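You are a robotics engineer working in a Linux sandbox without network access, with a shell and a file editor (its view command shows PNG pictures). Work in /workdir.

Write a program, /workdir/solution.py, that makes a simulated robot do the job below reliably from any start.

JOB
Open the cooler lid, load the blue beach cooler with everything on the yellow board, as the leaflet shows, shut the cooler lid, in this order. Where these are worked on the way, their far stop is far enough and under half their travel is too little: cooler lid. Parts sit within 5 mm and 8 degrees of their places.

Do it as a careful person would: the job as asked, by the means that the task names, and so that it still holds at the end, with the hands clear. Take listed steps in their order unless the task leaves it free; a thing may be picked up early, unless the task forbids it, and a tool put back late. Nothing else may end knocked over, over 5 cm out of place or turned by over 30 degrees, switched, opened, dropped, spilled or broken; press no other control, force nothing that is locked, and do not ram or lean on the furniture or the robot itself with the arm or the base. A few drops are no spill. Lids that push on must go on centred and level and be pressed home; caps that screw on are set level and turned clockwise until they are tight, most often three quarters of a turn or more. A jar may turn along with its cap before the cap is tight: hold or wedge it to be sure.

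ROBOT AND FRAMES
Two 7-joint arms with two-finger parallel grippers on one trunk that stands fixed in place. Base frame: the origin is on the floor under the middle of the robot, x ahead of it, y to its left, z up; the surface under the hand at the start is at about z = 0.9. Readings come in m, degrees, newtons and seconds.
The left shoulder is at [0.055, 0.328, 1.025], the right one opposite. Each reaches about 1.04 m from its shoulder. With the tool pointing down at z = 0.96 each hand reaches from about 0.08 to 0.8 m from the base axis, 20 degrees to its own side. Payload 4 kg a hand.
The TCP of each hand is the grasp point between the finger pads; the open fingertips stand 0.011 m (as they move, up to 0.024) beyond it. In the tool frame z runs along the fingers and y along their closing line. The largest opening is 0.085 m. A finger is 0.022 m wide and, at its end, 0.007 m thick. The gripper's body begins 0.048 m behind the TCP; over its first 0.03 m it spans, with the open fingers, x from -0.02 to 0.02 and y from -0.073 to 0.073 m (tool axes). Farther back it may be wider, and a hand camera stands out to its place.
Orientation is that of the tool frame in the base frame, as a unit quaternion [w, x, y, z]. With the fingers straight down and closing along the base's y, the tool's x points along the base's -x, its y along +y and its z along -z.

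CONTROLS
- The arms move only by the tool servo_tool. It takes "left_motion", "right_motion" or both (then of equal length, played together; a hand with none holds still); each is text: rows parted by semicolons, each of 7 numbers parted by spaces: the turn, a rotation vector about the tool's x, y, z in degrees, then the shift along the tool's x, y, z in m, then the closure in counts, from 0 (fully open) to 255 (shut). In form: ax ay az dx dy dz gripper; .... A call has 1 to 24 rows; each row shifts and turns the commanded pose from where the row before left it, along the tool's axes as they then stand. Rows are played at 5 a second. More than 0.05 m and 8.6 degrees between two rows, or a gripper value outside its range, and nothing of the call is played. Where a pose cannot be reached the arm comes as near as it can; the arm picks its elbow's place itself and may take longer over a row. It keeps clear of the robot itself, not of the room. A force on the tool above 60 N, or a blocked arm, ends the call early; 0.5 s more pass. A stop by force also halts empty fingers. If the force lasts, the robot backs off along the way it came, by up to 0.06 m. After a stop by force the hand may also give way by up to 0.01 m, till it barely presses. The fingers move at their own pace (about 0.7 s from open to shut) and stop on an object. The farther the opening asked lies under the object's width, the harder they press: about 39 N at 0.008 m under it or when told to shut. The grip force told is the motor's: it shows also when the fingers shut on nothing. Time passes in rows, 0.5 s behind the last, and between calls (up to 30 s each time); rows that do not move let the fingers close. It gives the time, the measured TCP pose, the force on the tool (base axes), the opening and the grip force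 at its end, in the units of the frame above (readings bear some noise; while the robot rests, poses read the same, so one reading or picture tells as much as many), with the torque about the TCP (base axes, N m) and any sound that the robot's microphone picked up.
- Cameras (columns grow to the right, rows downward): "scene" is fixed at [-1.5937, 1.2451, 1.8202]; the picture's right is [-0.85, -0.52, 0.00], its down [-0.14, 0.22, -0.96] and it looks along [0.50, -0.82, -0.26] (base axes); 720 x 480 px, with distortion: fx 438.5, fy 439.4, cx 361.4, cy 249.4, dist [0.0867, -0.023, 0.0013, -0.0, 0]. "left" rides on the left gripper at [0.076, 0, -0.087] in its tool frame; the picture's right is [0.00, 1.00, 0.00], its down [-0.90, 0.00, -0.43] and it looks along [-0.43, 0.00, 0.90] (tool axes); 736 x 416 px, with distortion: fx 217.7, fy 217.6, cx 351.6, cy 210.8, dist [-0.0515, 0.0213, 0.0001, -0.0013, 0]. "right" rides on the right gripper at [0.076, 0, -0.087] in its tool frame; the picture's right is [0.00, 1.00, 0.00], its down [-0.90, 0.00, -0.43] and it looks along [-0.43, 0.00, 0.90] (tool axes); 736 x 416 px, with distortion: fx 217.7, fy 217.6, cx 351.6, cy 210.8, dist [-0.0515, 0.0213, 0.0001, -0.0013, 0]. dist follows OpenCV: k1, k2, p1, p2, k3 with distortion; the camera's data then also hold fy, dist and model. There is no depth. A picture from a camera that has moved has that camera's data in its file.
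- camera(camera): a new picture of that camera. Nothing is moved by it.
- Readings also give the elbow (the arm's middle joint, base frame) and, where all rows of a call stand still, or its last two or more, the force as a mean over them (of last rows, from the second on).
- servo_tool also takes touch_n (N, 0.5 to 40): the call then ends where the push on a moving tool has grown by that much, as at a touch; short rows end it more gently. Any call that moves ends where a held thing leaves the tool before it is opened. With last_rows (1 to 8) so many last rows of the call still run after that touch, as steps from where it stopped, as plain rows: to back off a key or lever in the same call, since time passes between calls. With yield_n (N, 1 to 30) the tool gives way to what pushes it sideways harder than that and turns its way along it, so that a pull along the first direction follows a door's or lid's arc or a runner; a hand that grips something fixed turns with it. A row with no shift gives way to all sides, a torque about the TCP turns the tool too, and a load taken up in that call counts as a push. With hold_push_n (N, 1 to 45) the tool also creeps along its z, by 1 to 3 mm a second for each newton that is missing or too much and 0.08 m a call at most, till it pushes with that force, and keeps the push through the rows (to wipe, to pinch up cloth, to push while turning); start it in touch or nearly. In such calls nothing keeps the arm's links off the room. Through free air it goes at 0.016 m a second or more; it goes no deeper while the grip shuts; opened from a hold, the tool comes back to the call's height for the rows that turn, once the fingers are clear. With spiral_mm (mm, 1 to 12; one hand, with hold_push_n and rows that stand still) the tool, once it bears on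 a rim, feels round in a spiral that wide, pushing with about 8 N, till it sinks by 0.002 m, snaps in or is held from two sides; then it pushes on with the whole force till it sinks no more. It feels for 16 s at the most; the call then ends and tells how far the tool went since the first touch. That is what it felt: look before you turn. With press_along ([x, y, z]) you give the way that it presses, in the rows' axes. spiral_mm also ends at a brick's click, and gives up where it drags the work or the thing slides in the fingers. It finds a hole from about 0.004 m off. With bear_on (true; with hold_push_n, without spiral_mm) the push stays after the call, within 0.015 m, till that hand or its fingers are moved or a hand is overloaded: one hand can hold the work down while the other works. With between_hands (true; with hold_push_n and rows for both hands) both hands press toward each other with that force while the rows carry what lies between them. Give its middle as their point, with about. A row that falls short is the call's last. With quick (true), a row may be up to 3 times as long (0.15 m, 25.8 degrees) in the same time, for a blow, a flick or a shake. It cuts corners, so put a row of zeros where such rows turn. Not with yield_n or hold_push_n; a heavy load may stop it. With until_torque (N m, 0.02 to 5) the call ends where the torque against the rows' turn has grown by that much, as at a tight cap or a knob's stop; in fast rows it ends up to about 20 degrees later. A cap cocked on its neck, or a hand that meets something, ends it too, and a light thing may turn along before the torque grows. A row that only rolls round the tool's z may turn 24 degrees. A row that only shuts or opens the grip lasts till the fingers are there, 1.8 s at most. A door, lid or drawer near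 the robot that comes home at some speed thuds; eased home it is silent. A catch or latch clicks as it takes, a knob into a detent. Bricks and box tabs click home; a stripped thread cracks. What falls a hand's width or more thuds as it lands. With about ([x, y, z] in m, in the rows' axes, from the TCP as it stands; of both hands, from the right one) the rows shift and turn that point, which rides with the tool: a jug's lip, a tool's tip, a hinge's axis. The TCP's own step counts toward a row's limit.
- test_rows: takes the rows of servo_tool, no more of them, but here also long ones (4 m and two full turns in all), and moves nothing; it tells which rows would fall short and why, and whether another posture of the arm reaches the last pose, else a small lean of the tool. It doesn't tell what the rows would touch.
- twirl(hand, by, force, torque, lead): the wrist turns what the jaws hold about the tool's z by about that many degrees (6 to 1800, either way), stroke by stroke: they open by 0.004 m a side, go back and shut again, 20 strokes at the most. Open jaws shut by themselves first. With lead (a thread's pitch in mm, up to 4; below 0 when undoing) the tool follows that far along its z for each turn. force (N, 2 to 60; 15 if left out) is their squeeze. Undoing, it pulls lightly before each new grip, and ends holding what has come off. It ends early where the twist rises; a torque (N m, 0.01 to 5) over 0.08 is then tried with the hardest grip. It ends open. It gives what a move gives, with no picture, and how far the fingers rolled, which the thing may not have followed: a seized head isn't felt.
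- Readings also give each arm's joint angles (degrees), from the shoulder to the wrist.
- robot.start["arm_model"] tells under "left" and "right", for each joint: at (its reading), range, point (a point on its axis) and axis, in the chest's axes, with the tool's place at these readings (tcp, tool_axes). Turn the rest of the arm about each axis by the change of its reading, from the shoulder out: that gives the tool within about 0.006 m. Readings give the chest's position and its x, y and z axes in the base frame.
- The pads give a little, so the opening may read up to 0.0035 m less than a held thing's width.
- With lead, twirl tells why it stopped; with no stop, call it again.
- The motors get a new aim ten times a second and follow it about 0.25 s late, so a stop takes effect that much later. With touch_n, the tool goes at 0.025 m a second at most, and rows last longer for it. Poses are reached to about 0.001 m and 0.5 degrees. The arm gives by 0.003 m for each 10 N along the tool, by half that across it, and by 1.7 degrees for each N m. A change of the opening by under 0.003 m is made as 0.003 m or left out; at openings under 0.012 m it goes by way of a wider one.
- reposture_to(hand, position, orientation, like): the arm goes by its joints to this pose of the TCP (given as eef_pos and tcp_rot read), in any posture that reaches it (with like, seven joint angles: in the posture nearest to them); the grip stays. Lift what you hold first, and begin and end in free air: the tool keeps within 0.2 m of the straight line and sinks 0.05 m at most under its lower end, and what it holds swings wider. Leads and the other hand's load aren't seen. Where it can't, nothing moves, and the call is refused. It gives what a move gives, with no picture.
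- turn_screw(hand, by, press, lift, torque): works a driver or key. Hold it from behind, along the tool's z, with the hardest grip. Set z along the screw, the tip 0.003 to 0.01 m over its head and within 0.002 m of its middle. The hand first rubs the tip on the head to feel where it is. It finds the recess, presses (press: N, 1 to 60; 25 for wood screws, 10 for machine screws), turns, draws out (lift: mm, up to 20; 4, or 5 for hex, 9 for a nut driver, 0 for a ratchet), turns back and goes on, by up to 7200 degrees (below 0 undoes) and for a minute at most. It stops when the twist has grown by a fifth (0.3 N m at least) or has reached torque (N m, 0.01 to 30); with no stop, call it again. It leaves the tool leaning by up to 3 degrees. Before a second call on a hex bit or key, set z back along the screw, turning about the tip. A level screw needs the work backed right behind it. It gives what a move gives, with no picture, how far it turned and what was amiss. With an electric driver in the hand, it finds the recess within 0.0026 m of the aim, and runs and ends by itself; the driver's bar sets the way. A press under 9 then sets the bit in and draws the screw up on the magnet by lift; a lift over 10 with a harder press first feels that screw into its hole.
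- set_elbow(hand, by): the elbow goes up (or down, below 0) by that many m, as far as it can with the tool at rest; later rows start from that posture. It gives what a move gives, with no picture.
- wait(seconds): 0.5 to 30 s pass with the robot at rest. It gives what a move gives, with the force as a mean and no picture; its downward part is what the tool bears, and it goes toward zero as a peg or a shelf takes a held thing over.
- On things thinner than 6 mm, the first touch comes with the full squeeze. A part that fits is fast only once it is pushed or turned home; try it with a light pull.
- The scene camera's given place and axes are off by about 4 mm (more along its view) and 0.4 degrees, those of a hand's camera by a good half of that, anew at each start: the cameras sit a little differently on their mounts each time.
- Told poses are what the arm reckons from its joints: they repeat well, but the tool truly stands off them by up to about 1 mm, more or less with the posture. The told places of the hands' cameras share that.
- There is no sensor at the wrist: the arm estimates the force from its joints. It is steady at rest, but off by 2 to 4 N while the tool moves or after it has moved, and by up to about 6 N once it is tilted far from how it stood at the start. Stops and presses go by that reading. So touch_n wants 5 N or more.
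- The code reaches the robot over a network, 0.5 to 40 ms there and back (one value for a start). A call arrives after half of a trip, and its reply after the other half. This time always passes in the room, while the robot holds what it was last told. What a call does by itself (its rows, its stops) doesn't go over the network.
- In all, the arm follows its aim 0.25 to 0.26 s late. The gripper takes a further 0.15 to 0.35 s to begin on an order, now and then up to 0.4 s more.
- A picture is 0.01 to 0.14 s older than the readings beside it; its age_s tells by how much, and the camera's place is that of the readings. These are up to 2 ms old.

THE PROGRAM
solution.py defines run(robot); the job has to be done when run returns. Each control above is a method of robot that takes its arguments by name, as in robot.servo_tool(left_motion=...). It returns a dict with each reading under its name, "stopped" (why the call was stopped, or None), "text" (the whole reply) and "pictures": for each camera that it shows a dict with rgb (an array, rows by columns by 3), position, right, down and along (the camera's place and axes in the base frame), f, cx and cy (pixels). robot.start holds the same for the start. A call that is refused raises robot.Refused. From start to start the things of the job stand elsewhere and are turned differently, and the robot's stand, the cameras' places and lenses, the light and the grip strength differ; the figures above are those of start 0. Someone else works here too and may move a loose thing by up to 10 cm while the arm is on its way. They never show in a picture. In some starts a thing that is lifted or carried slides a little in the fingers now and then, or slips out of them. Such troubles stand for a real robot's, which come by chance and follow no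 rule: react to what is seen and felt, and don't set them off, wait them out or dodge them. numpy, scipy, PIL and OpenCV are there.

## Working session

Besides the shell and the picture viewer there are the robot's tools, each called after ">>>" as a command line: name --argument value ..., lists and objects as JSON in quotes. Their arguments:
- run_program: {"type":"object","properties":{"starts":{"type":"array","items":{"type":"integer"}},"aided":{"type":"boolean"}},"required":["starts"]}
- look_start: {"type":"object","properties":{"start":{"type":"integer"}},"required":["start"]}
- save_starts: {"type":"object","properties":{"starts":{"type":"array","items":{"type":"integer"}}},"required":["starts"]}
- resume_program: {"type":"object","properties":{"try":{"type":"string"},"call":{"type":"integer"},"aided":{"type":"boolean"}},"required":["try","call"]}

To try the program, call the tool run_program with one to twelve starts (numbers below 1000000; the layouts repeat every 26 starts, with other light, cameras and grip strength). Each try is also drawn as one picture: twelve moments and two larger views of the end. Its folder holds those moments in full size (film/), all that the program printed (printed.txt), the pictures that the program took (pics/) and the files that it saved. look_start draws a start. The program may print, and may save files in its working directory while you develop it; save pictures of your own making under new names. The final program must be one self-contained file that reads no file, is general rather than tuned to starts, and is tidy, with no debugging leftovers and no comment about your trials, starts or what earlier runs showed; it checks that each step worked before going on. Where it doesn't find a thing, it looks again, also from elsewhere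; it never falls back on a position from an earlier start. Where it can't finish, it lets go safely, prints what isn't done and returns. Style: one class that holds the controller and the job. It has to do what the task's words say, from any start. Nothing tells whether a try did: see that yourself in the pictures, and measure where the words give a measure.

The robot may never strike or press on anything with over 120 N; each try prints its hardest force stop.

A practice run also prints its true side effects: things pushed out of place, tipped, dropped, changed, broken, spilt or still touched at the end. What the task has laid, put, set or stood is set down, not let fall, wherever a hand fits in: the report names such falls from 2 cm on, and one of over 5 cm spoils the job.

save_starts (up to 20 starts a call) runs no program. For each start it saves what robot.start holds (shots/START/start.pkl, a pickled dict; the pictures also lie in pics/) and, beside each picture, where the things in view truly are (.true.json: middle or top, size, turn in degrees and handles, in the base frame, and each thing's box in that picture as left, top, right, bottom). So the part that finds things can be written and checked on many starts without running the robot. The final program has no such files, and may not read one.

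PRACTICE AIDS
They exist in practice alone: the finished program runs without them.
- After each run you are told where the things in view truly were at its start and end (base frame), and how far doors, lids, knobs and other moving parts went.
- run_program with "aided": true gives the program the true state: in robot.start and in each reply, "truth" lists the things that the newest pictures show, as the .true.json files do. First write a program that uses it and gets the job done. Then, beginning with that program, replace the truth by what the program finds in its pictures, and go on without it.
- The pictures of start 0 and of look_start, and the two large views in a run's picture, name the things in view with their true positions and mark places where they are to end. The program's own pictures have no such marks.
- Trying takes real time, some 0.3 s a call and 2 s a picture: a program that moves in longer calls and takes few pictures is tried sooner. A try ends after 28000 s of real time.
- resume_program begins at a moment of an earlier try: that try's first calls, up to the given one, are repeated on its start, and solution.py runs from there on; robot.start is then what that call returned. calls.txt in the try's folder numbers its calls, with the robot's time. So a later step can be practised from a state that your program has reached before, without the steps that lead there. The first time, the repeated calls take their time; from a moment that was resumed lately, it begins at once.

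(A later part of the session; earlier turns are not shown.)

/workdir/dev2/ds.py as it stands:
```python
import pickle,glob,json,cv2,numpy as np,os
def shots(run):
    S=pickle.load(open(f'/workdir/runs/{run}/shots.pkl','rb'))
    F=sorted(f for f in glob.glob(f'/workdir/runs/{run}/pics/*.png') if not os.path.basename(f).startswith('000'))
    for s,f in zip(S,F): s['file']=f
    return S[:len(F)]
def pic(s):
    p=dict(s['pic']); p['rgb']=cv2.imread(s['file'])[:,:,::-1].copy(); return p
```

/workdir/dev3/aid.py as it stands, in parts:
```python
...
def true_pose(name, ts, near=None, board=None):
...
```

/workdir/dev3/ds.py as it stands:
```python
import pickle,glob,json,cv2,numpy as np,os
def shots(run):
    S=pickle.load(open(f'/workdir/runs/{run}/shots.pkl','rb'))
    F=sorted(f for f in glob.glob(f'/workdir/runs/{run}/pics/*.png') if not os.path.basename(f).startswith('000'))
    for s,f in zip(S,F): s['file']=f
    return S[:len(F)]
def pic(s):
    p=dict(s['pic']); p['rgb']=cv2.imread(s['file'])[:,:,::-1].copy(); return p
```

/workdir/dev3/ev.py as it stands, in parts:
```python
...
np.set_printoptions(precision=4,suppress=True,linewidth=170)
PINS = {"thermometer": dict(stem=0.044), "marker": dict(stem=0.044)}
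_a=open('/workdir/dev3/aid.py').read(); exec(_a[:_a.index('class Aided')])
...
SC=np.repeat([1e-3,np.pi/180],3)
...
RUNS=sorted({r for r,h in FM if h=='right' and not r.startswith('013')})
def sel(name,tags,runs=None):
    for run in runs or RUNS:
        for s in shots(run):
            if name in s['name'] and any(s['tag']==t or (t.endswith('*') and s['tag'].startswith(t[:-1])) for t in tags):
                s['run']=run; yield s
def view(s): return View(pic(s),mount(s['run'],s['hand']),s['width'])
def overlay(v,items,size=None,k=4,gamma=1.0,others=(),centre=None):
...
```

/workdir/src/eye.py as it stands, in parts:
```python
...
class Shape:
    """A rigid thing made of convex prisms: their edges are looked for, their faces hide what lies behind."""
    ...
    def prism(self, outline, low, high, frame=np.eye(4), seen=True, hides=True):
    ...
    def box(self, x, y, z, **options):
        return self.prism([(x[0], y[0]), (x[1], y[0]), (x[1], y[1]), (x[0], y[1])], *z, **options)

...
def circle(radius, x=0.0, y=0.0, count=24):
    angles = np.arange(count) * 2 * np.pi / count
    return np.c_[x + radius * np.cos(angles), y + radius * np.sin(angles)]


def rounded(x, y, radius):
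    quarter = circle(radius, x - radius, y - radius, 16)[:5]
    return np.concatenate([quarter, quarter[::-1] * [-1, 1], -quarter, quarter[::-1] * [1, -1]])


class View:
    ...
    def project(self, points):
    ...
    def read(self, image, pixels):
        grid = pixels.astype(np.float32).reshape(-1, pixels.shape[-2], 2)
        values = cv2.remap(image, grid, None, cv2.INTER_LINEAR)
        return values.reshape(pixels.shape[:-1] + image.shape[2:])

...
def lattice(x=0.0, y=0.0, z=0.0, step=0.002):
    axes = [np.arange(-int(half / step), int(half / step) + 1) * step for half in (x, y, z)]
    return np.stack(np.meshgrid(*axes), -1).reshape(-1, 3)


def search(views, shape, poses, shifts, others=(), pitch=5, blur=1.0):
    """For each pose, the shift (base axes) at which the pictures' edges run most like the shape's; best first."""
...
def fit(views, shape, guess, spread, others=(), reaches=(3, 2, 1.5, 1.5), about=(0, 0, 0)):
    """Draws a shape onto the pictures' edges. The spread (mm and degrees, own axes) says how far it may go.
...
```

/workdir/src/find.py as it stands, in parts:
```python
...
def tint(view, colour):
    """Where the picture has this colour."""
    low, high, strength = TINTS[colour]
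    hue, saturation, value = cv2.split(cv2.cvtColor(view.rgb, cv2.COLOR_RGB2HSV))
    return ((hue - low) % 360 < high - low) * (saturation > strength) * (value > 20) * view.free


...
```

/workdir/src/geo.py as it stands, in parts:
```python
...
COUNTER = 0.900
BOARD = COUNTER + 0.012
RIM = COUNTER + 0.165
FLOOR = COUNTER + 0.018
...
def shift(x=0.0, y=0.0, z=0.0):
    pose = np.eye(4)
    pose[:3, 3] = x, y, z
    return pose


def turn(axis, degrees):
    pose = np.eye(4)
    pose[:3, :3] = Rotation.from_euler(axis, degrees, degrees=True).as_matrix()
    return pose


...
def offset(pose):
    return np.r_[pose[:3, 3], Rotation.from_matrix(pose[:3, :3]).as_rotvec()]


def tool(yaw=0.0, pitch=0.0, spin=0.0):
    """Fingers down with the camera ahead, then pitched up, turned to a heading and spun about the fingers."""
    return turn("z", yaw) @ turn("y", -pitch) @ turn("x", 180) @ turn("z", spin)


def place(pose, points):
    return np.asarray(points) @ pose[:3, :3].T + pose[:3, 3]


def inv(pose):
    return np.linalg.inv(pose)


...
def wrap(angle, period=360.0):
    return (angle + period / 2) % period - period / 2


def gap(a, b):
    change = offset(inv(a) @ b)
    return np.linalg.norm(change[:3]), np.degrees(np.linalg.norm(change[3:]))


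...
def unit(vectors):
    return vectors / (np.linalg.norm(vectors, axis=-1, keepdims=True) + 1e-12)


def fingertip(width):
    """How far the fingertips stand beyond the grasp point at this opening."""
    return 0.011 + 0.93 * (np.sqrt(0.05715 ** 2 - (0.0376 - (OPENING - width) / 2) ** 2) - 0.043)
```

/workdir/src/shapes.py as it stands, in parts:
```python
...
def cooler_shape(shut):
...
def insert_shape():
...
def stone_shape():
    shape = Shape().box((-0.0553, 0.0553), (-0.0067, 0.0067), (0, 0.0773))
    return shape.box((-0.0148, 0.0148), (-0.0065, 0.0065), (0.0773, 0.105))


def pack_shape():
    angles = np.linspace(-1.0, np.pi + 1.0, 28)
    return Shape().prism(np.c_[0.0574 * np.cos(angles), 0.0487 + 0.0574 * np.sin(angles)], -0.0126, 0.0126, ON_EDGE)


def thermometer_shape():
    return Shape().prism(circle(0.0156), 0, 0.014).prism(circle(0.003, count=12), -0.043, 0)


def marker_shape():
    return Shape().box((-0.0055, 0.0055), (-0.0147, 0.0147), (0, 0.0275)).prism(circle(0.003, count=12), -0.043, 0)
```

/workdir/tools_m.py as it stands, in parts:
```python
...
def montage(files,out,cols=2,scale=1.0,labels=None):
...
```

```bash
cd /workdir && cat >> src/find.py <<'E'


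def ground(board, points):
    x, y, _ = place(inv(board), points).T
    return np.where((abs(x) < 0.105) & (abs(y) < 0.46), BOARD, COUNTER)


def rested(board, shape, pose):
    """The pose lowered or raised until the shape touches the board or the counter."""
    points = place(pose, np.linspace(shape.ends[:, 0], shape.ends[:, 1], 9).reshape(-1, 3))
    return shift(z=(ground(board, points) - points[:, 2]).max()) @ pose


def spot_pins(view, name, frame, x, y):
    """Likely places of a pin in a patch of the frame, best first: a head with a thin grey ridge running from it."""
    step, middle = 0.0015, PINS[name]["head"] / 2
    grid = np.stack(np.meshgrid(np.arange(*x, step), np.arange(*y, step), BOARD + 0.01), -1)[:, :, 0]
    pixels = view.project(place(frame, grid))
    rgb = view.read(view.rgb, pixels)
    grey = np.clip((0.6 - cv2.cvtColor(rgb, cv2.COLOR_RGB2HSV)[..., 1]) / 0.2, 0, 1) * view.read(view.free, pixels)
    orange = cv2.blur(view.read(tint(view, "orange"), pixels), (13, 13))
    sharp = np.log(rgb + 12) @ np.array([[1, 0, 0], [-1, -1, 0.5], [0, 1, 0]], np.float32)
    soft = cv2.GaussianBlur(sharp, (0, 0), 1.5)

    def at(image, away):
        return cv2.warpAffine(image, np.c_[np.eye(2), -away / step], image.shape[1::-1], borderMode=cv2.BORDER_REPLICATE)

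    def ridge(image, away):
        strength = np.maximum(((image - at(image, away)) * (image - at(image, -away))).sum(2), 0)
        return grey * strength / (strength + 0.04)

    scores = []
    for along in circle(1.0, count=48):
        across = along[::-1] * [1, -1]
        line = ridge(sharp, 0.007 * across)
        stem = sum(at(line, (middle + far) * along) for far in (0.009, 0.016, 0.023, 0.03, 0.037)) / 5
        stem = np.maximum(stem - 0.5 * at(line, (middle + 0.057) * along), 0)
        if name == "marker":
            scores.append(orange * (0.4 + 0.6 * stem))
        else:
            slab = ridge(soft, 0.017 * along)
            scores.append(stem * (at(slab, 0.009 * across) + at(slab, -0.009 * across) + ridge(soft, 0.023 * across)) / 3)
    best, way = np.sqrt(np.max(scores, 0)), np.argmax(scores, 0) * 7.5
    peaks = (best == cv2.dilate(best, np.ones((21, 21)))) & (best > 0.35)
    found = [(score, frame @ shift(*point) @ turn("z", yaw + 180) @ turn("y", 90) @ shift(z=-middle))
             for score, point, yaw in zip(best[peaks], grid[peaks], way[peaks])]
    return sorted(found, key=lambda item: -item[0])


def fit_pin(views, name, board, guess, reach=0.012, others=()):
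    """The pose of a pin near the guess, out of the ways in which it can lie or stand."""
    shape, middle = PINS[name]["shape"], PINS[name]["head"] / 2
    head = shift(*place(guess, [0, 0, middle]))
    yaw = np.degrees(np.arctan2(guess[1, 2], guess[0, 2]))
    rolls = (0, 90) if name == "marker" else (0,)
    families = [[turn("z", yaw + aside) @ turn("y", 90 + tilt) @ turn("z", roll) for aside in range(-15, 16, 5)]
                for tilt in (0, -17, 20) for roll in rolls]
    families.append([turn("z", spin) @ turn("y", 180) for spin in range(0, 180, 15 if name == "marker" else 180)])
    fits = []
    for family in families:
        poses = [rested(board, shape, head @ attitude @ shift(z=-middle)) for attitude in family]
        score, pose = search(views, shape, poses, lattice(reach, reach, 0, 0.0015), others, pitch=3, blur=0.7)[0]
        spread = (2, 2, 2, 4, 4, 8 * (name == "marker")) if len(views) > 1 else (0.7, 2, 2, 4, 2, 0)
        pose, support = fit(views, shape, pose, spread, others, about=(0, 0, middle))
        fits.append((support + score - 0.03 * (family is not families[0]), pose, support))
    return max(fits, key=lambda item: item[0])[1:]
E
cat >> src/shapes.py <<'E'


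STEM = 0.044
PINS = {"thermometer": dict(shape=thermometer_shape(), head=0.014, width=0.032, lies=0.016, tube=0.048, hold=(0.002, 0.004)),
        "marker": dict(shape=marker_shape(), head=0.028, width=0.030, lies=0.006, tube=-0.048, hold=(-0.0057, 0.008))}
E
sed -i 's/^PINS = {"thermometer": dict(stem=0.044), "marker": dict(stem=0.044)}/for _p in PINS.values(): _p["stem"]=0.044/' dev3/ev.py
cat > dev3/t10.py <<'E'
exec(open('/workdir/dev3/ev.py').read())
def perr(T,G): return np.r_[((place(T,[0,0,-0.02])-place(G,[0,0,-0.02]))*1000).round(1),wrap(np.degrees(np.arctan2(T[1,2],T[0,2])-np.arctan2(G[1,2],G[0,2]))).round(0),np.degrees(np.arccos(T[2,2])-np.arccos(G[2,2])).round(0)]
name=sys.argv[1]; t1,t2=sys.argv[2:4]
for run in RUNS:
    S=shots(run); B=true_pose('board',next(sel('board',['survey'],[run]))['truth'])
    for a,b in zip(S,S[1:]):
        if a['name']==name and a['tag']==t1 and b['tag']==t2:
            a['run']=b['run']=run; va,vb=view(a),view(b); Ga,G=true_pose(name,a['truth']),true_pose(name,b['truth'])
            if Ga is None or G is None or gap(Ga,G)[0]>0.003: continue
            t=time.time()
            R=spot_pins(va,name,shift(*G[:2,3]),(-0.12,0.12),(-0.12,0.12))
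            T,q=fit_pin([va],name,B,R[0][1]); T1,q1=fit_pin([vb],name,B,T); T2,q2=fit_pin([va,vb],name,B,T1,0.008)
            print(run[9:],round(np.degrees(np.arccos(G[2,2]))),'spot',round(R[0][0],2),round(q,2),'| near',perr(T1,G),round(q1,2),'| both',perr(T2,G),round(q2,2),round(time.time()-t,1))
E
python3 dev3/t10.py thermometer mid near; python3 dev3/t10.py marker mid near
```

```text
0 90 spot 0.75 0.54 | near [ 0.3 -0.5 -0.2  0.   1. ] 0.81 | both [ 0.5 -0.5 -0.5  0.   1. ] 0.71 0.4
0 90 spot 0.84 0.54 | near [ 1.1 -0.1 -0.5 -1.  -0. ] 0.62 | both [ 0.9  0.1 -1.3 -1.  -0. ] 0.59 0.3
3 90 spot 0.77 0.7 | near [ 1.   2.  -0.2  3.   0. ] 0.61 | both [-1.8 -0.6  0.2 -3.   1. ] 0.57 0.4
3 90 spot 0.81 0.54 | near [-0.8  0.8 -0.7 -2.  -1. ] 0.55 | both [-0.7  0.7 -0.4 -2.  -1. ] 0.58 0.3
6 90 spot 0.82 0.67 | near [-0.4 -0.1  0.1  0.   1. ] 0.83 | both [-0.   0.4 -1.   1.   1. ] 0.74 0.4
6 90 spot 0.85 0.48 | near [-0.8  1.  -0.6 -2.  -0. ] 0.58 | both [ 0.6  0.2  0.7 -1.  -1. ] 0.54 0.3
7 90 spot 0.86 0.77 | near [-0.  -1.1 -0.2  1.   0. ] 0.77 | both [-0.2 -2.  -1.2  1.   0. ] 0.67 0.3
10 90 spot 0.88 0.58 | near [-1.8 -0.4 -0.3  0.   0. ] 0.67 | both [-0.4 -0.7 -0.4 -2.   0. ] 0.56 0.3
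11 90 spot 0.52 0.56 | near [ 0.2 -0.4 -0.7 -1.  -1. ] 0.54 | both [ 0.3 -0.8 -1.  -1.  -1. ] 0.54 0.4
12 90 spot 0.88 0.74 | near [ 0.1 -1.9 -0.2 -0.   0. ] 0.79 | both [ 0.2 -1.9 -0.2 -0.   1. ] 0.73 0.4
13 90 spot 0.86 0.65 | near [ 1.1 -0.2 -0.3  1.   0. ] 0.63 | both [ 1.2 -0.   0.7 -1.   2. ] 0.64 0.4
15 90 spot 0.85 0.48 | near [ 1.   2.  -0.7  1.  -1. ] 0.6 | both [ 1.6 -0.7  0.2  1.  -0. ] 0.5 0.4
2 90 spot 0.87 0.5 | near [ 1.4  0.5 -0.3 -0.   0. ] 0.68 | both [ 1.7  0.4  0.2 -0.   0. ] 0.62 0.4
2 90 spot 0.85 0.45 | near [ 1.3  0.2 -0.4 -3.   0. ] 0.63 | both [ 1.5  0.2  0.3 -3.   1. ] 0.53 0.4
4 90 spot 0.88 0.65 | near [ 0.7  1.4 -0.1  1.   1. ] 0.67 | both [0.9 1.5 0.3 1.  1. ] 0.66 0.4
5 90 spot 0.85 0.77 | near [ 0.1 -0.3 -0.6  0.  -0. ] 0.67 | both [ 0.2 -0.6 -1.   1.  -1. ] 0.6 0.4
9 90 spot 0.88 0.7 | near [-0.7  1.2 -0.3  3.   0. ] 0.55 | both [ 1.2 -0.3 -0.  -1.   0. ] 0.68 0.4
0 115 spot 0.81 0.75 | near [-0.2 -0.  -2.1  1.  -5. ] 0.71 | both [-1.3 -0.3 -3.   1.  -4. ] 0.74 0.5
3 90 spot 0.73 0.65 | near [ 0.4 -1.1 -1.1  1.  -1. ] 0.75 | both [ 0.5 -0.8 -2.9  0.  -1. ] 0.68 0.5
6 90 spot 0.82 0.58 | near [ 0.9 -0.4 -0.4  2.   0. ] 0.52 | both [ 0.5 -0.5 -0.1  2.   2. ] 0.56 0.5
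7 112 spot 0.88 0.61 | near [ -4.3  -0.4 -10.    8.  -22. ] 0.5 | both [-1.  -0.6 -0.7  4.   0. ] 0.58 0.5
10 90 spot 0.74 0.57 | near [-0.5  1.2 -1.5  1.  -2. ] 0.76 | both [-0.4  1.3 -3.6  1.  -3. ] 0.71 0.5
11 90 spot 0.81 0.6 | near [-0.4  0.9 -1.1 -1.  -1. ] 0.78 | both [ 0.2  0.7 -0.9 -1.  -2. ] 0.71 0.5
12 90 spot 0.83 0.75 | near [-2.  -0.7 -1.  -1.  -1. ] 0.81 | both [-1.  -0.5 -2.2 -2.  -1. ] 0.74 0.4
12 90 spot 0.74 0.75 | near [ 1.1 -0.9 -1.1 -1.  -1. ] 0.73 | both [ 1.3 -1.1 -1.3 -1.  -1. ] 0.73 0.4
13 90 spot 0.8 0.65 | near [-0.   0.  -0.8  1.  -0. ] 0.72 | both [ 0.   0.  -1.4  0.  -1. ] 0.69 0.4
15 90 spot 0.73 0.66 | near [-0.6 -1.1 -0.6 -0.   0. ] 0.83 | both [-0.5 -0.8 -2.2 -0.   0. ] 0.74 0.4
2 90 spot 0.76 0.71 | near [-0.2 -1.1 -0.9 -1.  -0. ] 0.61 | both [-0.1 -1.1 -1.7 -0.  -1. ] 0.64 0.4
2 90 spot 0.76 0.69 | near [-0.1 -1.  -0.8 -1.  -0. ] 0.69 | both [-0.1 -1.  -1.4 -1.  -1. ] 0.69 0.4
2 90 spot 0.75 0.71 | near [ 0.1 -0.6 -0.9 -1.  -0. ] 0.62 | both [ 0.1 -1.1 -3.8 -0.  -3. ] 0.68 0.4
2 90 spot 0.76 0.72 | near [-1.2 -1.4 -0.9  1.  -0. ] 0.52 | both [-1.  -1.4 -1.7  1.  -1. ] 0.57 0.4
5 90 spot 0.81 0.72 | near [ 2.6  1.  15.   0.  20. ] 0.72 | both [ 1.7 -2.2 -4.6  1.  -4. ] 0.68 0.4
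9 90 spot 0.77 0.76 | near [ 0.3 -0.5 -0.6  1.  -0. ] 0.66 | both [ 0.9 -0.4  0.4  1.  -0. ] 0.67 0.4
9 90 spot 0.8 0.71 | near [-0.9  0.6 -0.7  2.  -0. ] 0.68 | both [-1.   0.4  0.2  2.   0. ] 0.6 0.4
```

```bash
cd /workdir && python3 - <<'E'
s=open('src/find.py').read()
s=s.replace('''        spread = (2, 2, 2, 4, 4, 8 * (name == "marker")) if len(views) > 1 else (0.7, 2, 2, 4, 2, 0)
''','''        spread = (0.4, 2, 2, 4, 0.7, 0) if family is families[0] else (1, 2, 2, 4, 3, 6 * (name == "marker"))
''')
open('src/find.py','w').write(s)
E
python3 dev3/t10.py thermometer 'laid mid' 'laid near'; python3 dev3/t10.py marker 'laid mid' 'laid near'
cat > dev3/t11.py <<'E'
exec(open('/workdir/dev3/ev.py').read())
name=sys.argv[1]; pin=PINS[name]
hold = shift(pin["hold"][0], 0, pin["hold"][1]) @ tool(0, 24, 180) @ shift(z=-fingertip(pin["width"]))
for s in sel(name,sys.argv[2:]):
    v=view(s); guess=v.tool@inv(hold); G=true_pose(name,s['truth'],guess)
    if G is None or gap(G,guess)[0]>0.03: continue
    about=(0,0,pin['head']/2)
    poses=[guess@shift(*about)@turn('y',a)@inv(shift(*about)) for a in range(-12,13,3)]
    F=search([v],pin['shape'],poses,lattice(.007,0,.007,.001)@guess[:3,:3].T,pitch=2.5,blur=0.7)
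    T,q=max([fit([v],pin['shape'],p,(2,0.4,2,0.5,3,0.5),about=about) for _,p in F[:3]],key=lambda r:r[1])
    e=lambda P,z:((place(inv(guess),place(P,[0,0,z]))-place(inv(guess),place(G,[0,0,z])))*1000).round(1)
    print(s['run'][9:],s['tag'],'prior',e(guess,0),e(guess,-.044),'fit',e(T,0),e(T,-.044),round(q,2),'rel',(offset(inv(guess)@T)/SC).round(1)[[0,2,4]])
E
python3 dev3/t11.py thermometer high; python3 dev3/t11.py marker high
```

```text
0 90 spot 0.88 0.85 | near [-0.2  0.9 -0.3 -1.   0. ] 0.85 | both [-0.2  0.8 -0.3 -1.   0. ] 0.71 0.4
3 90 spot 0.88 0.84 | near [-1.4  0.6 -0.3 -0.   0. ] 0.84 | both [-1.4  0.7 -0.3 -0.   0. ] 0.84 0.4
6 90 spot 0.88 0.78 | near [ 0.1  0.3 -0.3  0.   0. ] 0.83 | both [ 0.1  0.5 -0.3  0.   0. ] 0.79 0.4
7 90 spot 0.88 0.82 | near [-0.1  0.9 -0.3  0.   0. ] 0.83 | both [-0.   1.  -0.3  0.   0. ] 0.83 0.4
10 90 spot 0.88 0.86 | near [-2.2  0.  -0.3 -0.   0. ] 0.87 | both [-2.2  0.1 -0.3 -0.   0. ] 0.86 0.4
11 90 spot 0.88 0.82 | near [-0.8  0.4 -0.4 -1.   0. ] 0.86 | both [-0.7  0.5 -0.3 -1.   0. ] 0.82 0.4
12 90 spot 0.87 0.77 | near [-1.7  0.  -0.3 -1.   0. ] 0.85 | both [-1.6  0.1 -0.3 -1.   0. ] 0.83 0.4
13 90 spot 0.88 0.83 | near [ 0.1 -1.7 -0.3 -1.   0. ] 0.8 | both [ 0.1 -1.6 -0.3 -1.   0. ] 0.69 0.4
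15 90 spot 0.88 0.82 | near [-1.   0.8 -0.3 -0.   0. ] 0.88 | both [-0.9  0.7 -0.3 -0.   0. ] 0.84 0.4
2 90 spot 0.87 0.8 | near [ 0.8  1.2 -0.3 -1.   0. ] 0.85 | both [ 0.9  1.1 -0.3 -1.   0. ] 0.83 0.4
4 90 spot 0.88 0.83 | near [ 0.1  0.9 -0.4 -0.   0. ] 0.83 | both [ 0.   1.  -0.3 -0.   0. ] 0.83 0.4
5 90 spot 0.88 0.85 | near [ 0.5  0.9 -0.3 -1.   0. ] 0.85 | both [ 0.5  0.9 -0.3 -1.   0. ] 0.85 0.4
9 90 spot 0.88 0.81 | near [-0.8  0.7 -0.3 -0.   0. ] 0.85 | both [-0.8  0.9 -0.3 -1.   0. ] 0.83 0.4
3 90 spot 0.79 0.82 | near [-2.1  0.2 -0.6  0.  -0. ] 0.89 | both [-2.1  0.2 -0.6  0.  -0. ] 0.84 0.6
6 90 spot 0.83 0.83 | near [-0.2  0.7 -0.6 -0.  -0. ] 0.9 | both [-0.2  0.6 -0.6 -0.  -0. ] 0.75 0.5
7 90 spot 0.75 0.75 | near [ 0.   0.5 -0.5 -0.   0. ] 0.93 | both [-0.   0.6 -0.5 -0.   0. ] 0.86 0.5
10 90 spot 0.71 0.81 | near [-1.9  0.7 -0.6 -0.  -0. ] 0.87 | both [-1.9  0.8 -0.6 -1.  -0. ] 0.86 0.6
11 90 spot 0.74 0.77 | near [-1.7 -0.1 -0.5  0.   0. ] 0.86 | both [-1.5 -0.1 -0.6  0.  -0. ] 0.81 0.5
12 90 spot 0.72 0.78 | near [-0.7 -0.5 -0.5 -0.   0. ] 0.89 | both [-0.7 -0.4 -0.6 -0.   0. ] 0.85 0.6
13 90 spot 0.84 0.74 | near [ 0.3 -1.5 -0.6  0.  -0. ] 0.89 | both [ 0.4 -1.4 -0.7  0.  -0. ] 0.81 0.6
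15 90 spot 0.74 0.76 | near [-1.3  0.8 -0.5  0.   0. ] 0.9 | both [-1.3  0.8 -0.6  0.  -0. ] 0.83 0.6
5 90 spot 0.74 0.84 | near [ 0.9  2.2 -0.4 -1.   0. ] 0.94 | both [ 0.8  2.3 -0.4 -1.   0. ] 0.9 0.6
9 90 spot 0.79 0.83 | near [-0.8  1.2 -0.5  0.   0. ] 0.9 | both [-0.7  1.  -0.5  0.  -0. ] 0.81 0.5
0 high prior [ 0.7 -0.5  0.7] [ 0.6 -0.6  0.7] fit [ 2.  -0.6  0.4] [ 1.3 -0.6  0.4] 0.84 rel [ 1.4 -0.4  0.9]
3 high prior [-0.3 -0.3  0. ] [-0.4 -0.2  0. ] fit [ 0.4 -0.4 -0.5] [-0.7 -0.3 -0.5] 0.85 rel [ 0.7 -0.6  1.2]
6 high prior [-0.4  0.1  0.4] [-0.4  0.   0.4] fit [ 2.1  0.1 -0.2] [ 1.7  0.1 -0.2] 0.81 rel [ 2.5 -0.5  0.5]
7 high prior [-0.6 -0.3 -0.2] [-0.2 -0.3 -0.2] fit [ 2.  -0.4 -1.2] [ 2.  -0.6 -1.2] 0.83 rel [ 2.6 -1.   0.6]
10 high prior [-0.9  0.4 -1.2] [-1.2  0.4 -1.2] fit [ 1.   0.3 -1.6] [ 0.2  0.4 -1.6] 0.87 rel [ 1.9 -0.4  0.7]
11 high prior [ 0.1 -1.   0.6] [ 0.  -1.   0.6] fit [ 2.5 -1.1 -1.3] [ 1.9 -1.  -1.3] 0.85 rel [ 2.5 -1.9  0.8]
12 high prior [-0.8 -1.7  1.9] [-0.2 -1.4  1.9] fit [ 1.4 -1.8  0.8] [ 1.6 -1.5  0.8] 0.87 rel [ 2.2 -1.1  0.5]
13 high prior [ 0.6 -1.  -1.7] [ 0.7 -1.1 -1.7] fit [ 3.2 -1.1 -0.9] [ 3.  -1.3 -0.9] 0.87 rel [2.6 0.8 0.4]
15 high prior [-0.6  0.5  0.8] [-0.3  0.5  0.8] fit [ 2.   0.4 -1.2] [ 1.6  0.4 -1.2] 0.84 rel [ 2.6 -2.   0.8]
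2 high prior [ 0.9 -0.4  1.2] [ 1.  -0.1  1.2] fit [ 3.2 -0.6 -0.5] [ 2.5 -0.4 -0.5] 0.86 rel [ 2.2 -1.8  0.9]
5 high prior [ 0.9 -1.1  1.9] [ 0.6 -1.1  1.9] fit [ 2.3 -1.2  1.6] [ 1.6 -1.1  1.6] 0.87 rel [ 1.4 -0.3  0.5]
9 high prior [-2.6  0.3  1. ] [-1.1  0.7  1. ] fit [0.7 0.3 0.1] [3.  0.7 0. ] 0.83 rel [ 3.3 -1.  -1.1]
3 high prior [-0.6 -0.3  1.6] [-0.7 -0.4  1.6] fit [ 1.9 -0.4 -1.1] [ 1.3 -0.4 -1.1] 0.88 rel [ 2.5 -2.7  0.6]
6 high prior [-0.   0.2  2.3] [0.1 0.  2.3] fit [ 2.9  0.2 -1.4] [-0.2  0.1 -1.3] 0.84 rel [ 2.9 -3.7  4.2]
7 high prior [ 0.5 -0.2  2.6] [ 0.6 -0.1  2.6] fit [ 2.9 -0.2 -0.9] [ 1.9 -0.1 -0.9] 0.86 rel [ 2.4 -3.5  1.4]
10 high prior [-0.9  0.4  1. ] [-0.9  0.4  1. ] fit [ 0.9  0.3 -1.3] [-0.7  0.3 -1.3] 0.84 rel [ 1.8 -2.4  2. ]
11 high prior [-0.1 -1.   2.1] [ 0.6 -1.   2.1] fit [ 2.5 -1.2 -1.8] [-0.3 -1.3 -1.7] 0.82 rel [ 2.6 -3.9  4.6]
12 high prior [-0.5 -1.3  1.8] [-0.7 -1.4  1.8] fit [ 2.1 -1.4 -0.3] [-0.9 -1.6 -0.3] 0.78 rel [ 2.6 -2.2  3.6]
13 high prior [ 0.3 -0.9  0.5] [ 1.1 -1.1  0.5] fit [ 4.6 -1.2 -1.7] [ 3.1 -1.4 -1.6] 0.88 rel [ 4.3 -2.1  3. ]
15 high prior [1.  0.5 3.3] [2.1 0.5 3.3] fit [ 2.8  0.1 -1.9] [-0.7  0.  -1.7] 0.82 rel [ 1.8 -5.2  6. ]
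9 high prior [-3.   1.1  4.3] [-1.6  1.   4.3] fit [-1.   1.   1.6] [2.  1.  1.7] 0.79 rel [ 2.  -2.7 -2.2]
```

```bash
cd /workdir && cat > dev3/t12.py <<'E'
exec(open('/workdir/dev3/ev.py').read())
ims=[]
for name in PINS:
  pin=PINS[name]
  hold = shift(pin["hold"][0], 0, pin["hold"][1]) @ tool(0, 24, 180) @ shift(z=-fingertip(pin["width"]))
  for s in list(sel(name,['high'],['017_start3','017_start7']))+list(sel(name,['held2'],['017_start6'])):
    v=view(s); guess=v.tool@inv(hold); G=true_pose(name,s['truth'],guess)
    G=shift(*G[:3,3])@shift(*-guess[:3,3])@guess
    ims.append(overlay(v,[(pin['shape'],G)],size=(90,110),k=7,gamma=0.7))
montage(ims,'v/a.png',3)
print([t for t in s['truth'] if 'marker' in t['name'] or 'thermo' in t['name']])
E
python3 dev3/t12.py; cat dev3/ref.py | head -40
```

```text
[{'name': 'table marker', 'centre': [0.339, -0.046, 1.137], 'size': [0.03, 0.012, 0.072], 'yaw': 8.0, 'tilt': 90, 'foot_top_z': [1.131, 1.143]}]
exec(open('/workdir/dev3/ev.py').read())
P=dict(cx=104,cy=144,cr=25,ox=85,oy=125,orad=15,col=35, lx=104,ly=144,lr=25,lz=22,lz0=1,tx=124,ty=40,tz0=10,tz1=18,
  bx=105,by=460,br=12,h1=168,h2=190,h3=238,h4=272,h5=318,h6=352,hx=50,hw=2,hz=32,
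  ibx=82.5,iby=122.5,ibz=12,ibr=12,px=16,py=5,pz=122,wi=59.5,wo=62.5,wz=55,d1=16,d2=57,d3=98.5,d4=120,w1=1.5,w2=3.5,w3=1.5,w4=1,tz=96,tr=8.5,tc=48,hr=4,
  sx=57,sy=7,sz=82,sr=8,stx=16,stz=106,sty=7, pr=57.5,ph=13,pc=48.5,  thr=16,thh=14,ts=3,tl=44, mx=6,my=15,mh=28,ms=3,ml=44)
class D(dict):
    __getattr__=lambda s,k: s[k]*1e-3
def build(name,P):
    p=D(P)
    if 'cooler' in name:
        shut='shut' in name
        s=Shape().prism(rounded(p.cx,p.cy,p.cr),RIM-p.col,RIM,hides=shut)
        if shut: return s.prism(rounded(p.lx,p.ly,p.lr),RIM+p.lz0,RIM+p.lz).box((-p.tx,-0.1),(-p.ty,p.ty),(RIM+p.tz0,RIM+p.tz1))
        s.drawn(rounded(p.ox,p.oy,p.orad),RIM)
        for side in (1, -1):
            s.box(sorted((0.086 * side, 0.103 * side)), (-0.13, 0.13), (COUNTER, RIM - 0.001), seen=False)
            s.box((-0.09, 0.09), sorted((0.126 * side, 0.143 * side)), (COUNTER, RIM - 0.001), seen=False)
        return s
    if name=='board':
        s=Shape().prism(rounded(p.bx,p.by,p.br),COUNTER,BOARD)
        for k in(1,-1):
            for y in(p.h1,p.h2,p.h3,p.h4,p.h5,p.h6): s.box((-p.hx,p.hx),(y*k-p.hw,y*k+p.hw),(BOARD,BOARD+p.hz))
        return s
    if name=='insert':
        s=Shape().prism(rounded(p.ibx,p.iby,p.ibr),0,p.ibz).box((-p.px,p.px),(-p.py,p.py),(0.02,p.pz))
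        for k in(1,-1):
            s.box(sorted((p.wi*k,p.wo*k)),(-p.d4-p.w4,p.d4+p.w4),(p.ibz,p.wz))
            for y,h in((p.d1,p.w1),(p.d2,p.w2),(p.d3,p.w3),(p.d4,p.w4)): s.box((-p.wi,p.wi),(y*k-h,y*k+h),(p.ibz,p.wz))
            s.prism(circle(p.tr,p.tc*k,0,12),0.02,p.tz).drawn(circle(p.hr,p.tc*k,0,12),p.tz)
        return s
    if 'stone' in name: return Shape().prism(rounded(p.sx,p.sz/2,p.sr)+[0,p.sz/2],-p.sy,p.sy,ON_EDGE).box((-p.stx,p.stx),(-p.sty,p.sty),(p.sz,p.stz))
    if 'pack' in name:
        a=np.linspace(-1.0,np.pi+1.0,28); return Shape().prism(np.c_[p.pr*np.cos(a),p.pc+p.pr*np.sin(a)],-p.ph,p.ph,ON_EDGE)
    if name=='thermometer': return Shape().prism(circle(p.thr),0,p.thh).prism(circle(p.ts,count=12),-p.tl,0)
    return Shape().box((-p.mx,p.mx),(-p.my,p.my),(0,p.mh)).prism(circle(p.ms,count=12),-p.ml,0)
PINS['marker']['stem']=0.044
runs=['018_start10','018_start11','018_start13','018_start15','018_start12','017_start3','017_start6','017_start7']
data=[]
def add(name,tags,obj=None):
    for s in sel(name,tags,runs):
```

View /workdir/v/a.png

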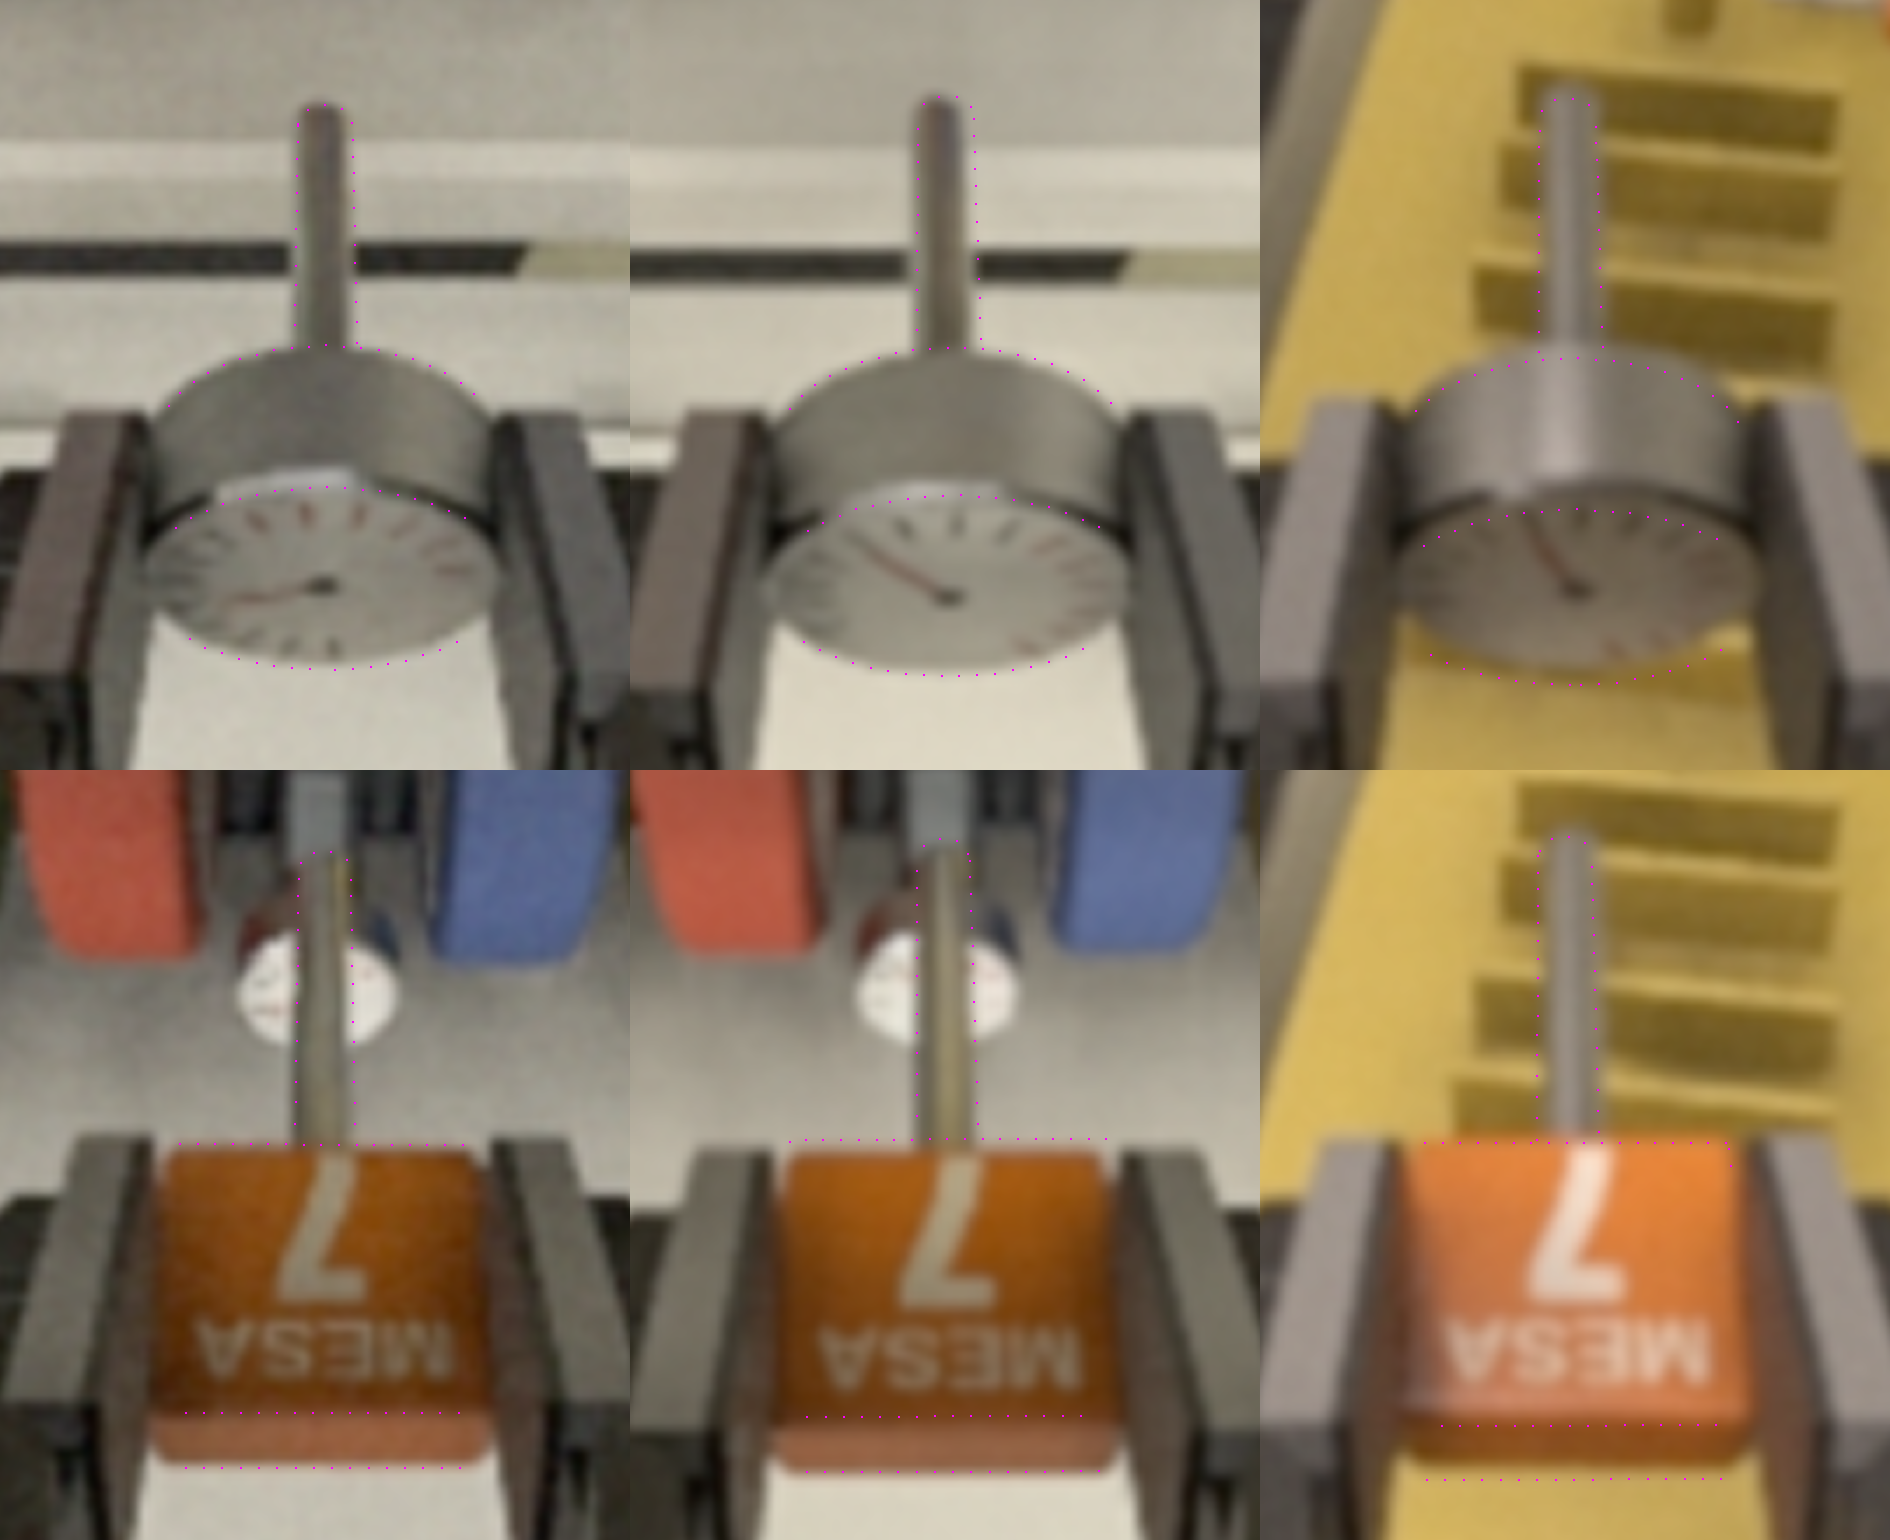

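```bash
cd /workdir && cat > dev3/t11.py <<'E'
exec(open('/workdir/dev3/ev.py').read())
def go(name,shape,tags):
  pin=PINS[name]; E=[]
  hold = shift(pin["hold"][0], 0, pin["hold"][1]) @ tool(0, 24, 180) @ shift(z=-fingertip(pin["width"]))
  for s in sel(name,tags):
    v=view(s); guess=v.tool@inv(hold); G=true_pose(name,s['truth'],guess)
    if G is None or gap(G,guess)[0]>0.03: continue
    about=(0,0,pin['head']/2)
    poses=[guess@shift(*about)@turn('y',a)@inv(shift(*about)) for a in range(-12,13,3)]
    ray=unit(place(guess,about)-v.pose[:3,3]); side=np.cross(ray,v.tool[:3,1])
    F=search([v],shape,poses,np.arange(-0.008,0.0081,0.0005)[:,None]*side,pitch=2.5,blur=0.7)
    T,q=max([fit([v],shape,p,(1.5,0.4,1.5,0.5,3,0.5),about=about) for _,p in F[:3]],key=lambda r:r[1])
    e=lambda P,z:((place(inv(guess),place(P,[0,0,z]))-place(inv(guess),place(G,[0,0,z])))*1000)[[0,2]]
    E.append(np.r_[e(T,0),e(T,-.044),q])
  E=np.array(E); return np.r_[E.mean(0),E.std(0),E[-1]].round(2)
for r in (0.003,0.0028,0.0026):
  for l in (0.043,0.044):
    print('th',r,l,go('thermometer',Shape().prism(circle(0.0156), 0, 0.014).prism(circle(r, count=12), -l, 0),['high','held2']))
    print('ma',r,l,go('marker',Shape().box((-0.0055, 0.0055), (-0.0147, 0.0147), (0.0005, 0.0275)).prism(circle(r, count=12), -l, 0),['high','held2']))
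E
python3 dev3/t11.py
```

```text
th 0.003 0.043 [-0.05  0.14 -0.88  0.15  0.79  1.07  0.81  1.24  0.8   0.05 -1.13  1.06  0.47  1.03  0.78]
ma 0.003 0.043 [-0.67  0.15 -1.17  0.18  0.81  0.89  0.85  1.39  0.85  0.03 -3.17  2.75  0.31  2.78  0.8 ]
th 0.003 0.044 [-0.12  0.16 -1.02  0.18  0.78  0.99  0.8   1.16  0.79  0.04 -0.97  1.    0.77  0.97  0.76]
ma 0.003 0.044 [-0.65  0.16 -1.07  0.19  0.81  0.89  0.81  1.49  0.8   0.03 -3.27  2.56 -0.84  2.55  0.79]
th 0.0028 0.043 [-0.01  0.12 -0.82  0.13  0.82  1.06  0.8   1.28  0.79  0.05 -0.91  0.97  0.87  0.94  0.83]
ma 0.0028 0.043 [-0.72  0.18 -1.2   0.21  0.82  0.89  0.85  1.35  0.86  0.03 -3.2   2.76  0.3   2.79  0.79]
th 0.0028 0.044 [-0.11  0.17 -0.97  0.18  0.79  1.02  0.78  1.2   0.77  0.04 -0.98  1.01  0.79  0.99  0.81]
ma 0.0028 0.044 [-0.67  0.16 -1.15  0.19  0.82  0.89  0.8   1.53  0.79  0.03 -3.29  2.57 -0.85  2.56  0.79]
th 0.0026 0.043 [-0.06  0.15 -0.88  0.16  0.82  1.06  0.8   1.28  0.79  0.05 -0.98  1.    0.77  0.98  0.84]
ma 0.0026 0.043 [-0.75  0.16 -1.35  0.19  0.83  0.85  0.87  1.35  0.87  0.03 -3.26  2.78  0.22  2.81  0.8 ]
th 0.0026 0.044 [-0.16  0.2  -1.05  0.21  0.8   1.03  0.81  1.16  0.8   0.04 -1.33  1.15  0.08  1.12  0.82]
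ma 0.0026 0.044 [-0.69  0.18 -1.13  0.21  0.83  0.9   0.84  1.52  0.84  0.03 -3.3   2.78  0.07  2.81  0.8 ]
```

```bash
cd /workdir && sed -i 's/prism(circle(0.003, count=12), -0.043, 0)/prism(circle(0.0028, count=12), -0.0432, 0)/; s/(-0.0147, 0.0147), (0, 0.0275))/(-0.0147, 0.0147), (0.0004, 0.0275))/' src/shapes.py && grep -n "search\|fit" dev3/t1.py | cut -c1-220; cat > dev3/t13.py <<'E'
exec(open('/workdir/dev3/ev.py').read())
C=cooler_shape(False);I=insert_shape()
SEAT={'left stone':shift(0,.1093,.02),'right stone':shift(0,-.1093,.02),'yellow pack':shift(0,.078,.02),'blue pack':shift(0,.0347,.02),'green pack':shift(0,-.078,.02),'red pack':shift(0,-.0347,.02),'thermometer':shift(.048,0,.099),'marker':shift(-.048,0,.099)}
SH={n:PINS[n]['shape'] if n in PINS else pack_shape() if 'pack' in n else stone_shape() for n in SEAT}
R={n:([],[]) for n in SEAT}; EI=[]
for run in RUNS:
    inside=[]; nest=shift(z=FLOOR)
    for s in sel('open cooler',['after*'],[run]):
        v=view(s); G=true_pose('open cooler',s['truth'])
        T,q=fit([v],C,G,(4,4,1.5,0,0,2))
        last=s['tag'][6:]
        if last!='insert': inside.append(last)
        oth=[(C,T)]+[(SH[n],T@nest@SEAT[n]) for n in inside]
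        TI,qi=fit([v],I,search([v],I,[T@nest],lattice(.003,.003,0,.001),oth)[0][1],(1.5,1.5,.5,0,0,.7),oth)
        GI=true_pose('insert',s['truth']); nest=inv(T)@TI; EI.append(np.r_[len(inside),(nest[:3,3]-(inv(G)@GI)[:3,3])*1000,qi])
        nxt=[n for n in SEAT if n not in inside][:1]
        for n in ([last] if last!='insert' else [])+nxt:
            oth=[(C,T),(I,TI)]+[(SH[m],TI@SEAT[m]) for m in inside if m!=n]
            g=TI@SEAT[n]; top=0.02 if n in PINS else 0.1
            F=search([v],SH[n],[g@turn('x',a) for a in ((0,) if n in PINS else (-6,-3,0,3,6))],lattice(.003,.003,0,.001),oth,pitch=3)
            P,q=fit([v],SH[n],F[0][1],(1,1,1,2,1,1),oth)
            col=0
            if 'pack' in n: a=np.radians(np.arange(50,131,10)); col=v.read(tint(v,n[:-5]),v.project(place(P,np.c_[.057*np.cos(a),0*a,.0487+.057*np.sin(a)]))).mean()
            if n=='marker': col=v.read(tint(v,'orange'),v.project(place(P,[[0,y,.028] for y in(-.01,-.005,0,.005,.01)]))).mean()
            if n=='thermometer': col=v.read(v.rgb,v.project(place(P,np.c_[circle(.009,count=8),np.full(8,.014)]))).mean()/v.read(v.rgb,v.project(place(T,np.c_[rounded(.095,.135,.02),np.full(20,RIM)]))).mean()
            R[n][n!=last].append(np.r_[F[0][0],q,col,np.linalg.norm(place(P,[0,0,top/2])-place(g,[0,0,top/2]))*1000,gap(P,g)[1]])
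for n in R:
    a,b=map(np.array,R[n]); print(n,'present min',a.min(0)[:3].round(2),'max',a.max(0)[3:].round(1),'absent max',b.max(0)[:3].round(2))
EI=np.array(EI)
for k in range(9): print(k,EI[EI[:,0]==k].mean(0)[1:].round(2),EI[EI[:,0]==k].std(0)[1:].round(2),EI[EI[:,0]==k].min(0)[-1].round(2))
E
python3 dev3/t13.py
```

```text
7:    F=search([v],C,[p@turn('z',a) for p in tiles(np.eye(4),(0.45,0.85),(-0.5,0.22),0.12) for a in range(-24,25,6)],lattice(.06,.06,0,.005),pitch=8,blur=2)
8:    T,q=best_fit([v],C,F,FLAT); G=true_pose('shut cooler',s['truth']); o=[f[0] for f in F if gap(f[1],G)[0]>0.03][0]
11:    F=search([v],B,[p@turn('z',a) for p in tiles(shift(*T[:2,3]),(-0.39,-0.15),(-0.1,0.25),0.08) for a in np.arange(-9,9.1,1.5)],lattice(.04,.04,0,.003),pitch=8,blur=1.2)
12:    T,q=best_fit([v],B,F,FLAT); G=true_pose('board',s['truth']); o=[f[0] for f in F if gap(f[1],G)[0]>0.01][0]
14:    F=search([v],I,[p@turn('z',a) for p in tiles(T@shift(z=BOARD),(-0.1,0.1),(-0.1,0.1),0.067) for a in range(0,180,4)],lattice(.035,.035,0,.003),pitch=8,blur=1.2)
15:    T,q=best_fit([v],I,F,(4,4,1,1,1,2)); G=true_pose('insert',s['truth']); o=[f[0] for f in F if gap(f[1],G)[0]>0.01][0]
left stone present min [0.33 0.74 0.  ] max [1.6 0.8] absent max [0.22 0.5  0.  ]
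right stone present min [0.31 0.68 0.  ] max [3.1 2.5] absent max [0.25 0.52 0.  ]
yellow pack present min [0.49 0.81 1.  ] max [3.4 0.6] absent max [0.3  0.58 0.  ]
blue pack present min [0.47 0.73 1.  ] max [3.4 1.2] absent max [0.46 0.84 0.  ]
green pack present min [0.43 0.61 1.  ] max [3.  0.7] absent max [0.32 0.58 0.  ]
red pack present min [0.51 0.77 1.  ] max [1.5 0.7] absent max [0.45 0.86 0.  ]
thermometer present min [0.37 0.7  1.08] max [1.4 0.5] absent max [0.13 0.29 0.32]
marker present min [0.42 0.75 1.  ] max [2.4 0.7] absent max [0.08 0.37 0.  ]
0 [ 0.42  0.25 -0.    0.78] [0.48 0.5  0.31 0.04] 0.68
1 [0.5  0.44 0.03 0.78] [0.4  0.43 0.44 0.03] 0.72
2 [0.52 0.43 0.11 0.78] [0.45 0.42 0.48 0.03] 0.7
3 [0.55 0.38 0.08 0.77] [0.38 0.34 0.5  0.03] 0.72
4 [0.52 0.41 0.14 0.73] [0.51 0.41 0.62 0.05] 0.64
5 [0.62 0.35 0.22 0.73] [0.44 0.36 0.68 0.05] 0.63
6 [0.6  0.31 0.3  0.66] [0.41 0.38 0.78 0.04] 0.59
7 [0.49 0.32 0.51 0.61] [0.34 0.37 0.79 0.04] 0.53
8 [0.39 0.18 0.97 0.54] [0.45 0.41 0.62 0.04] 0.47
```

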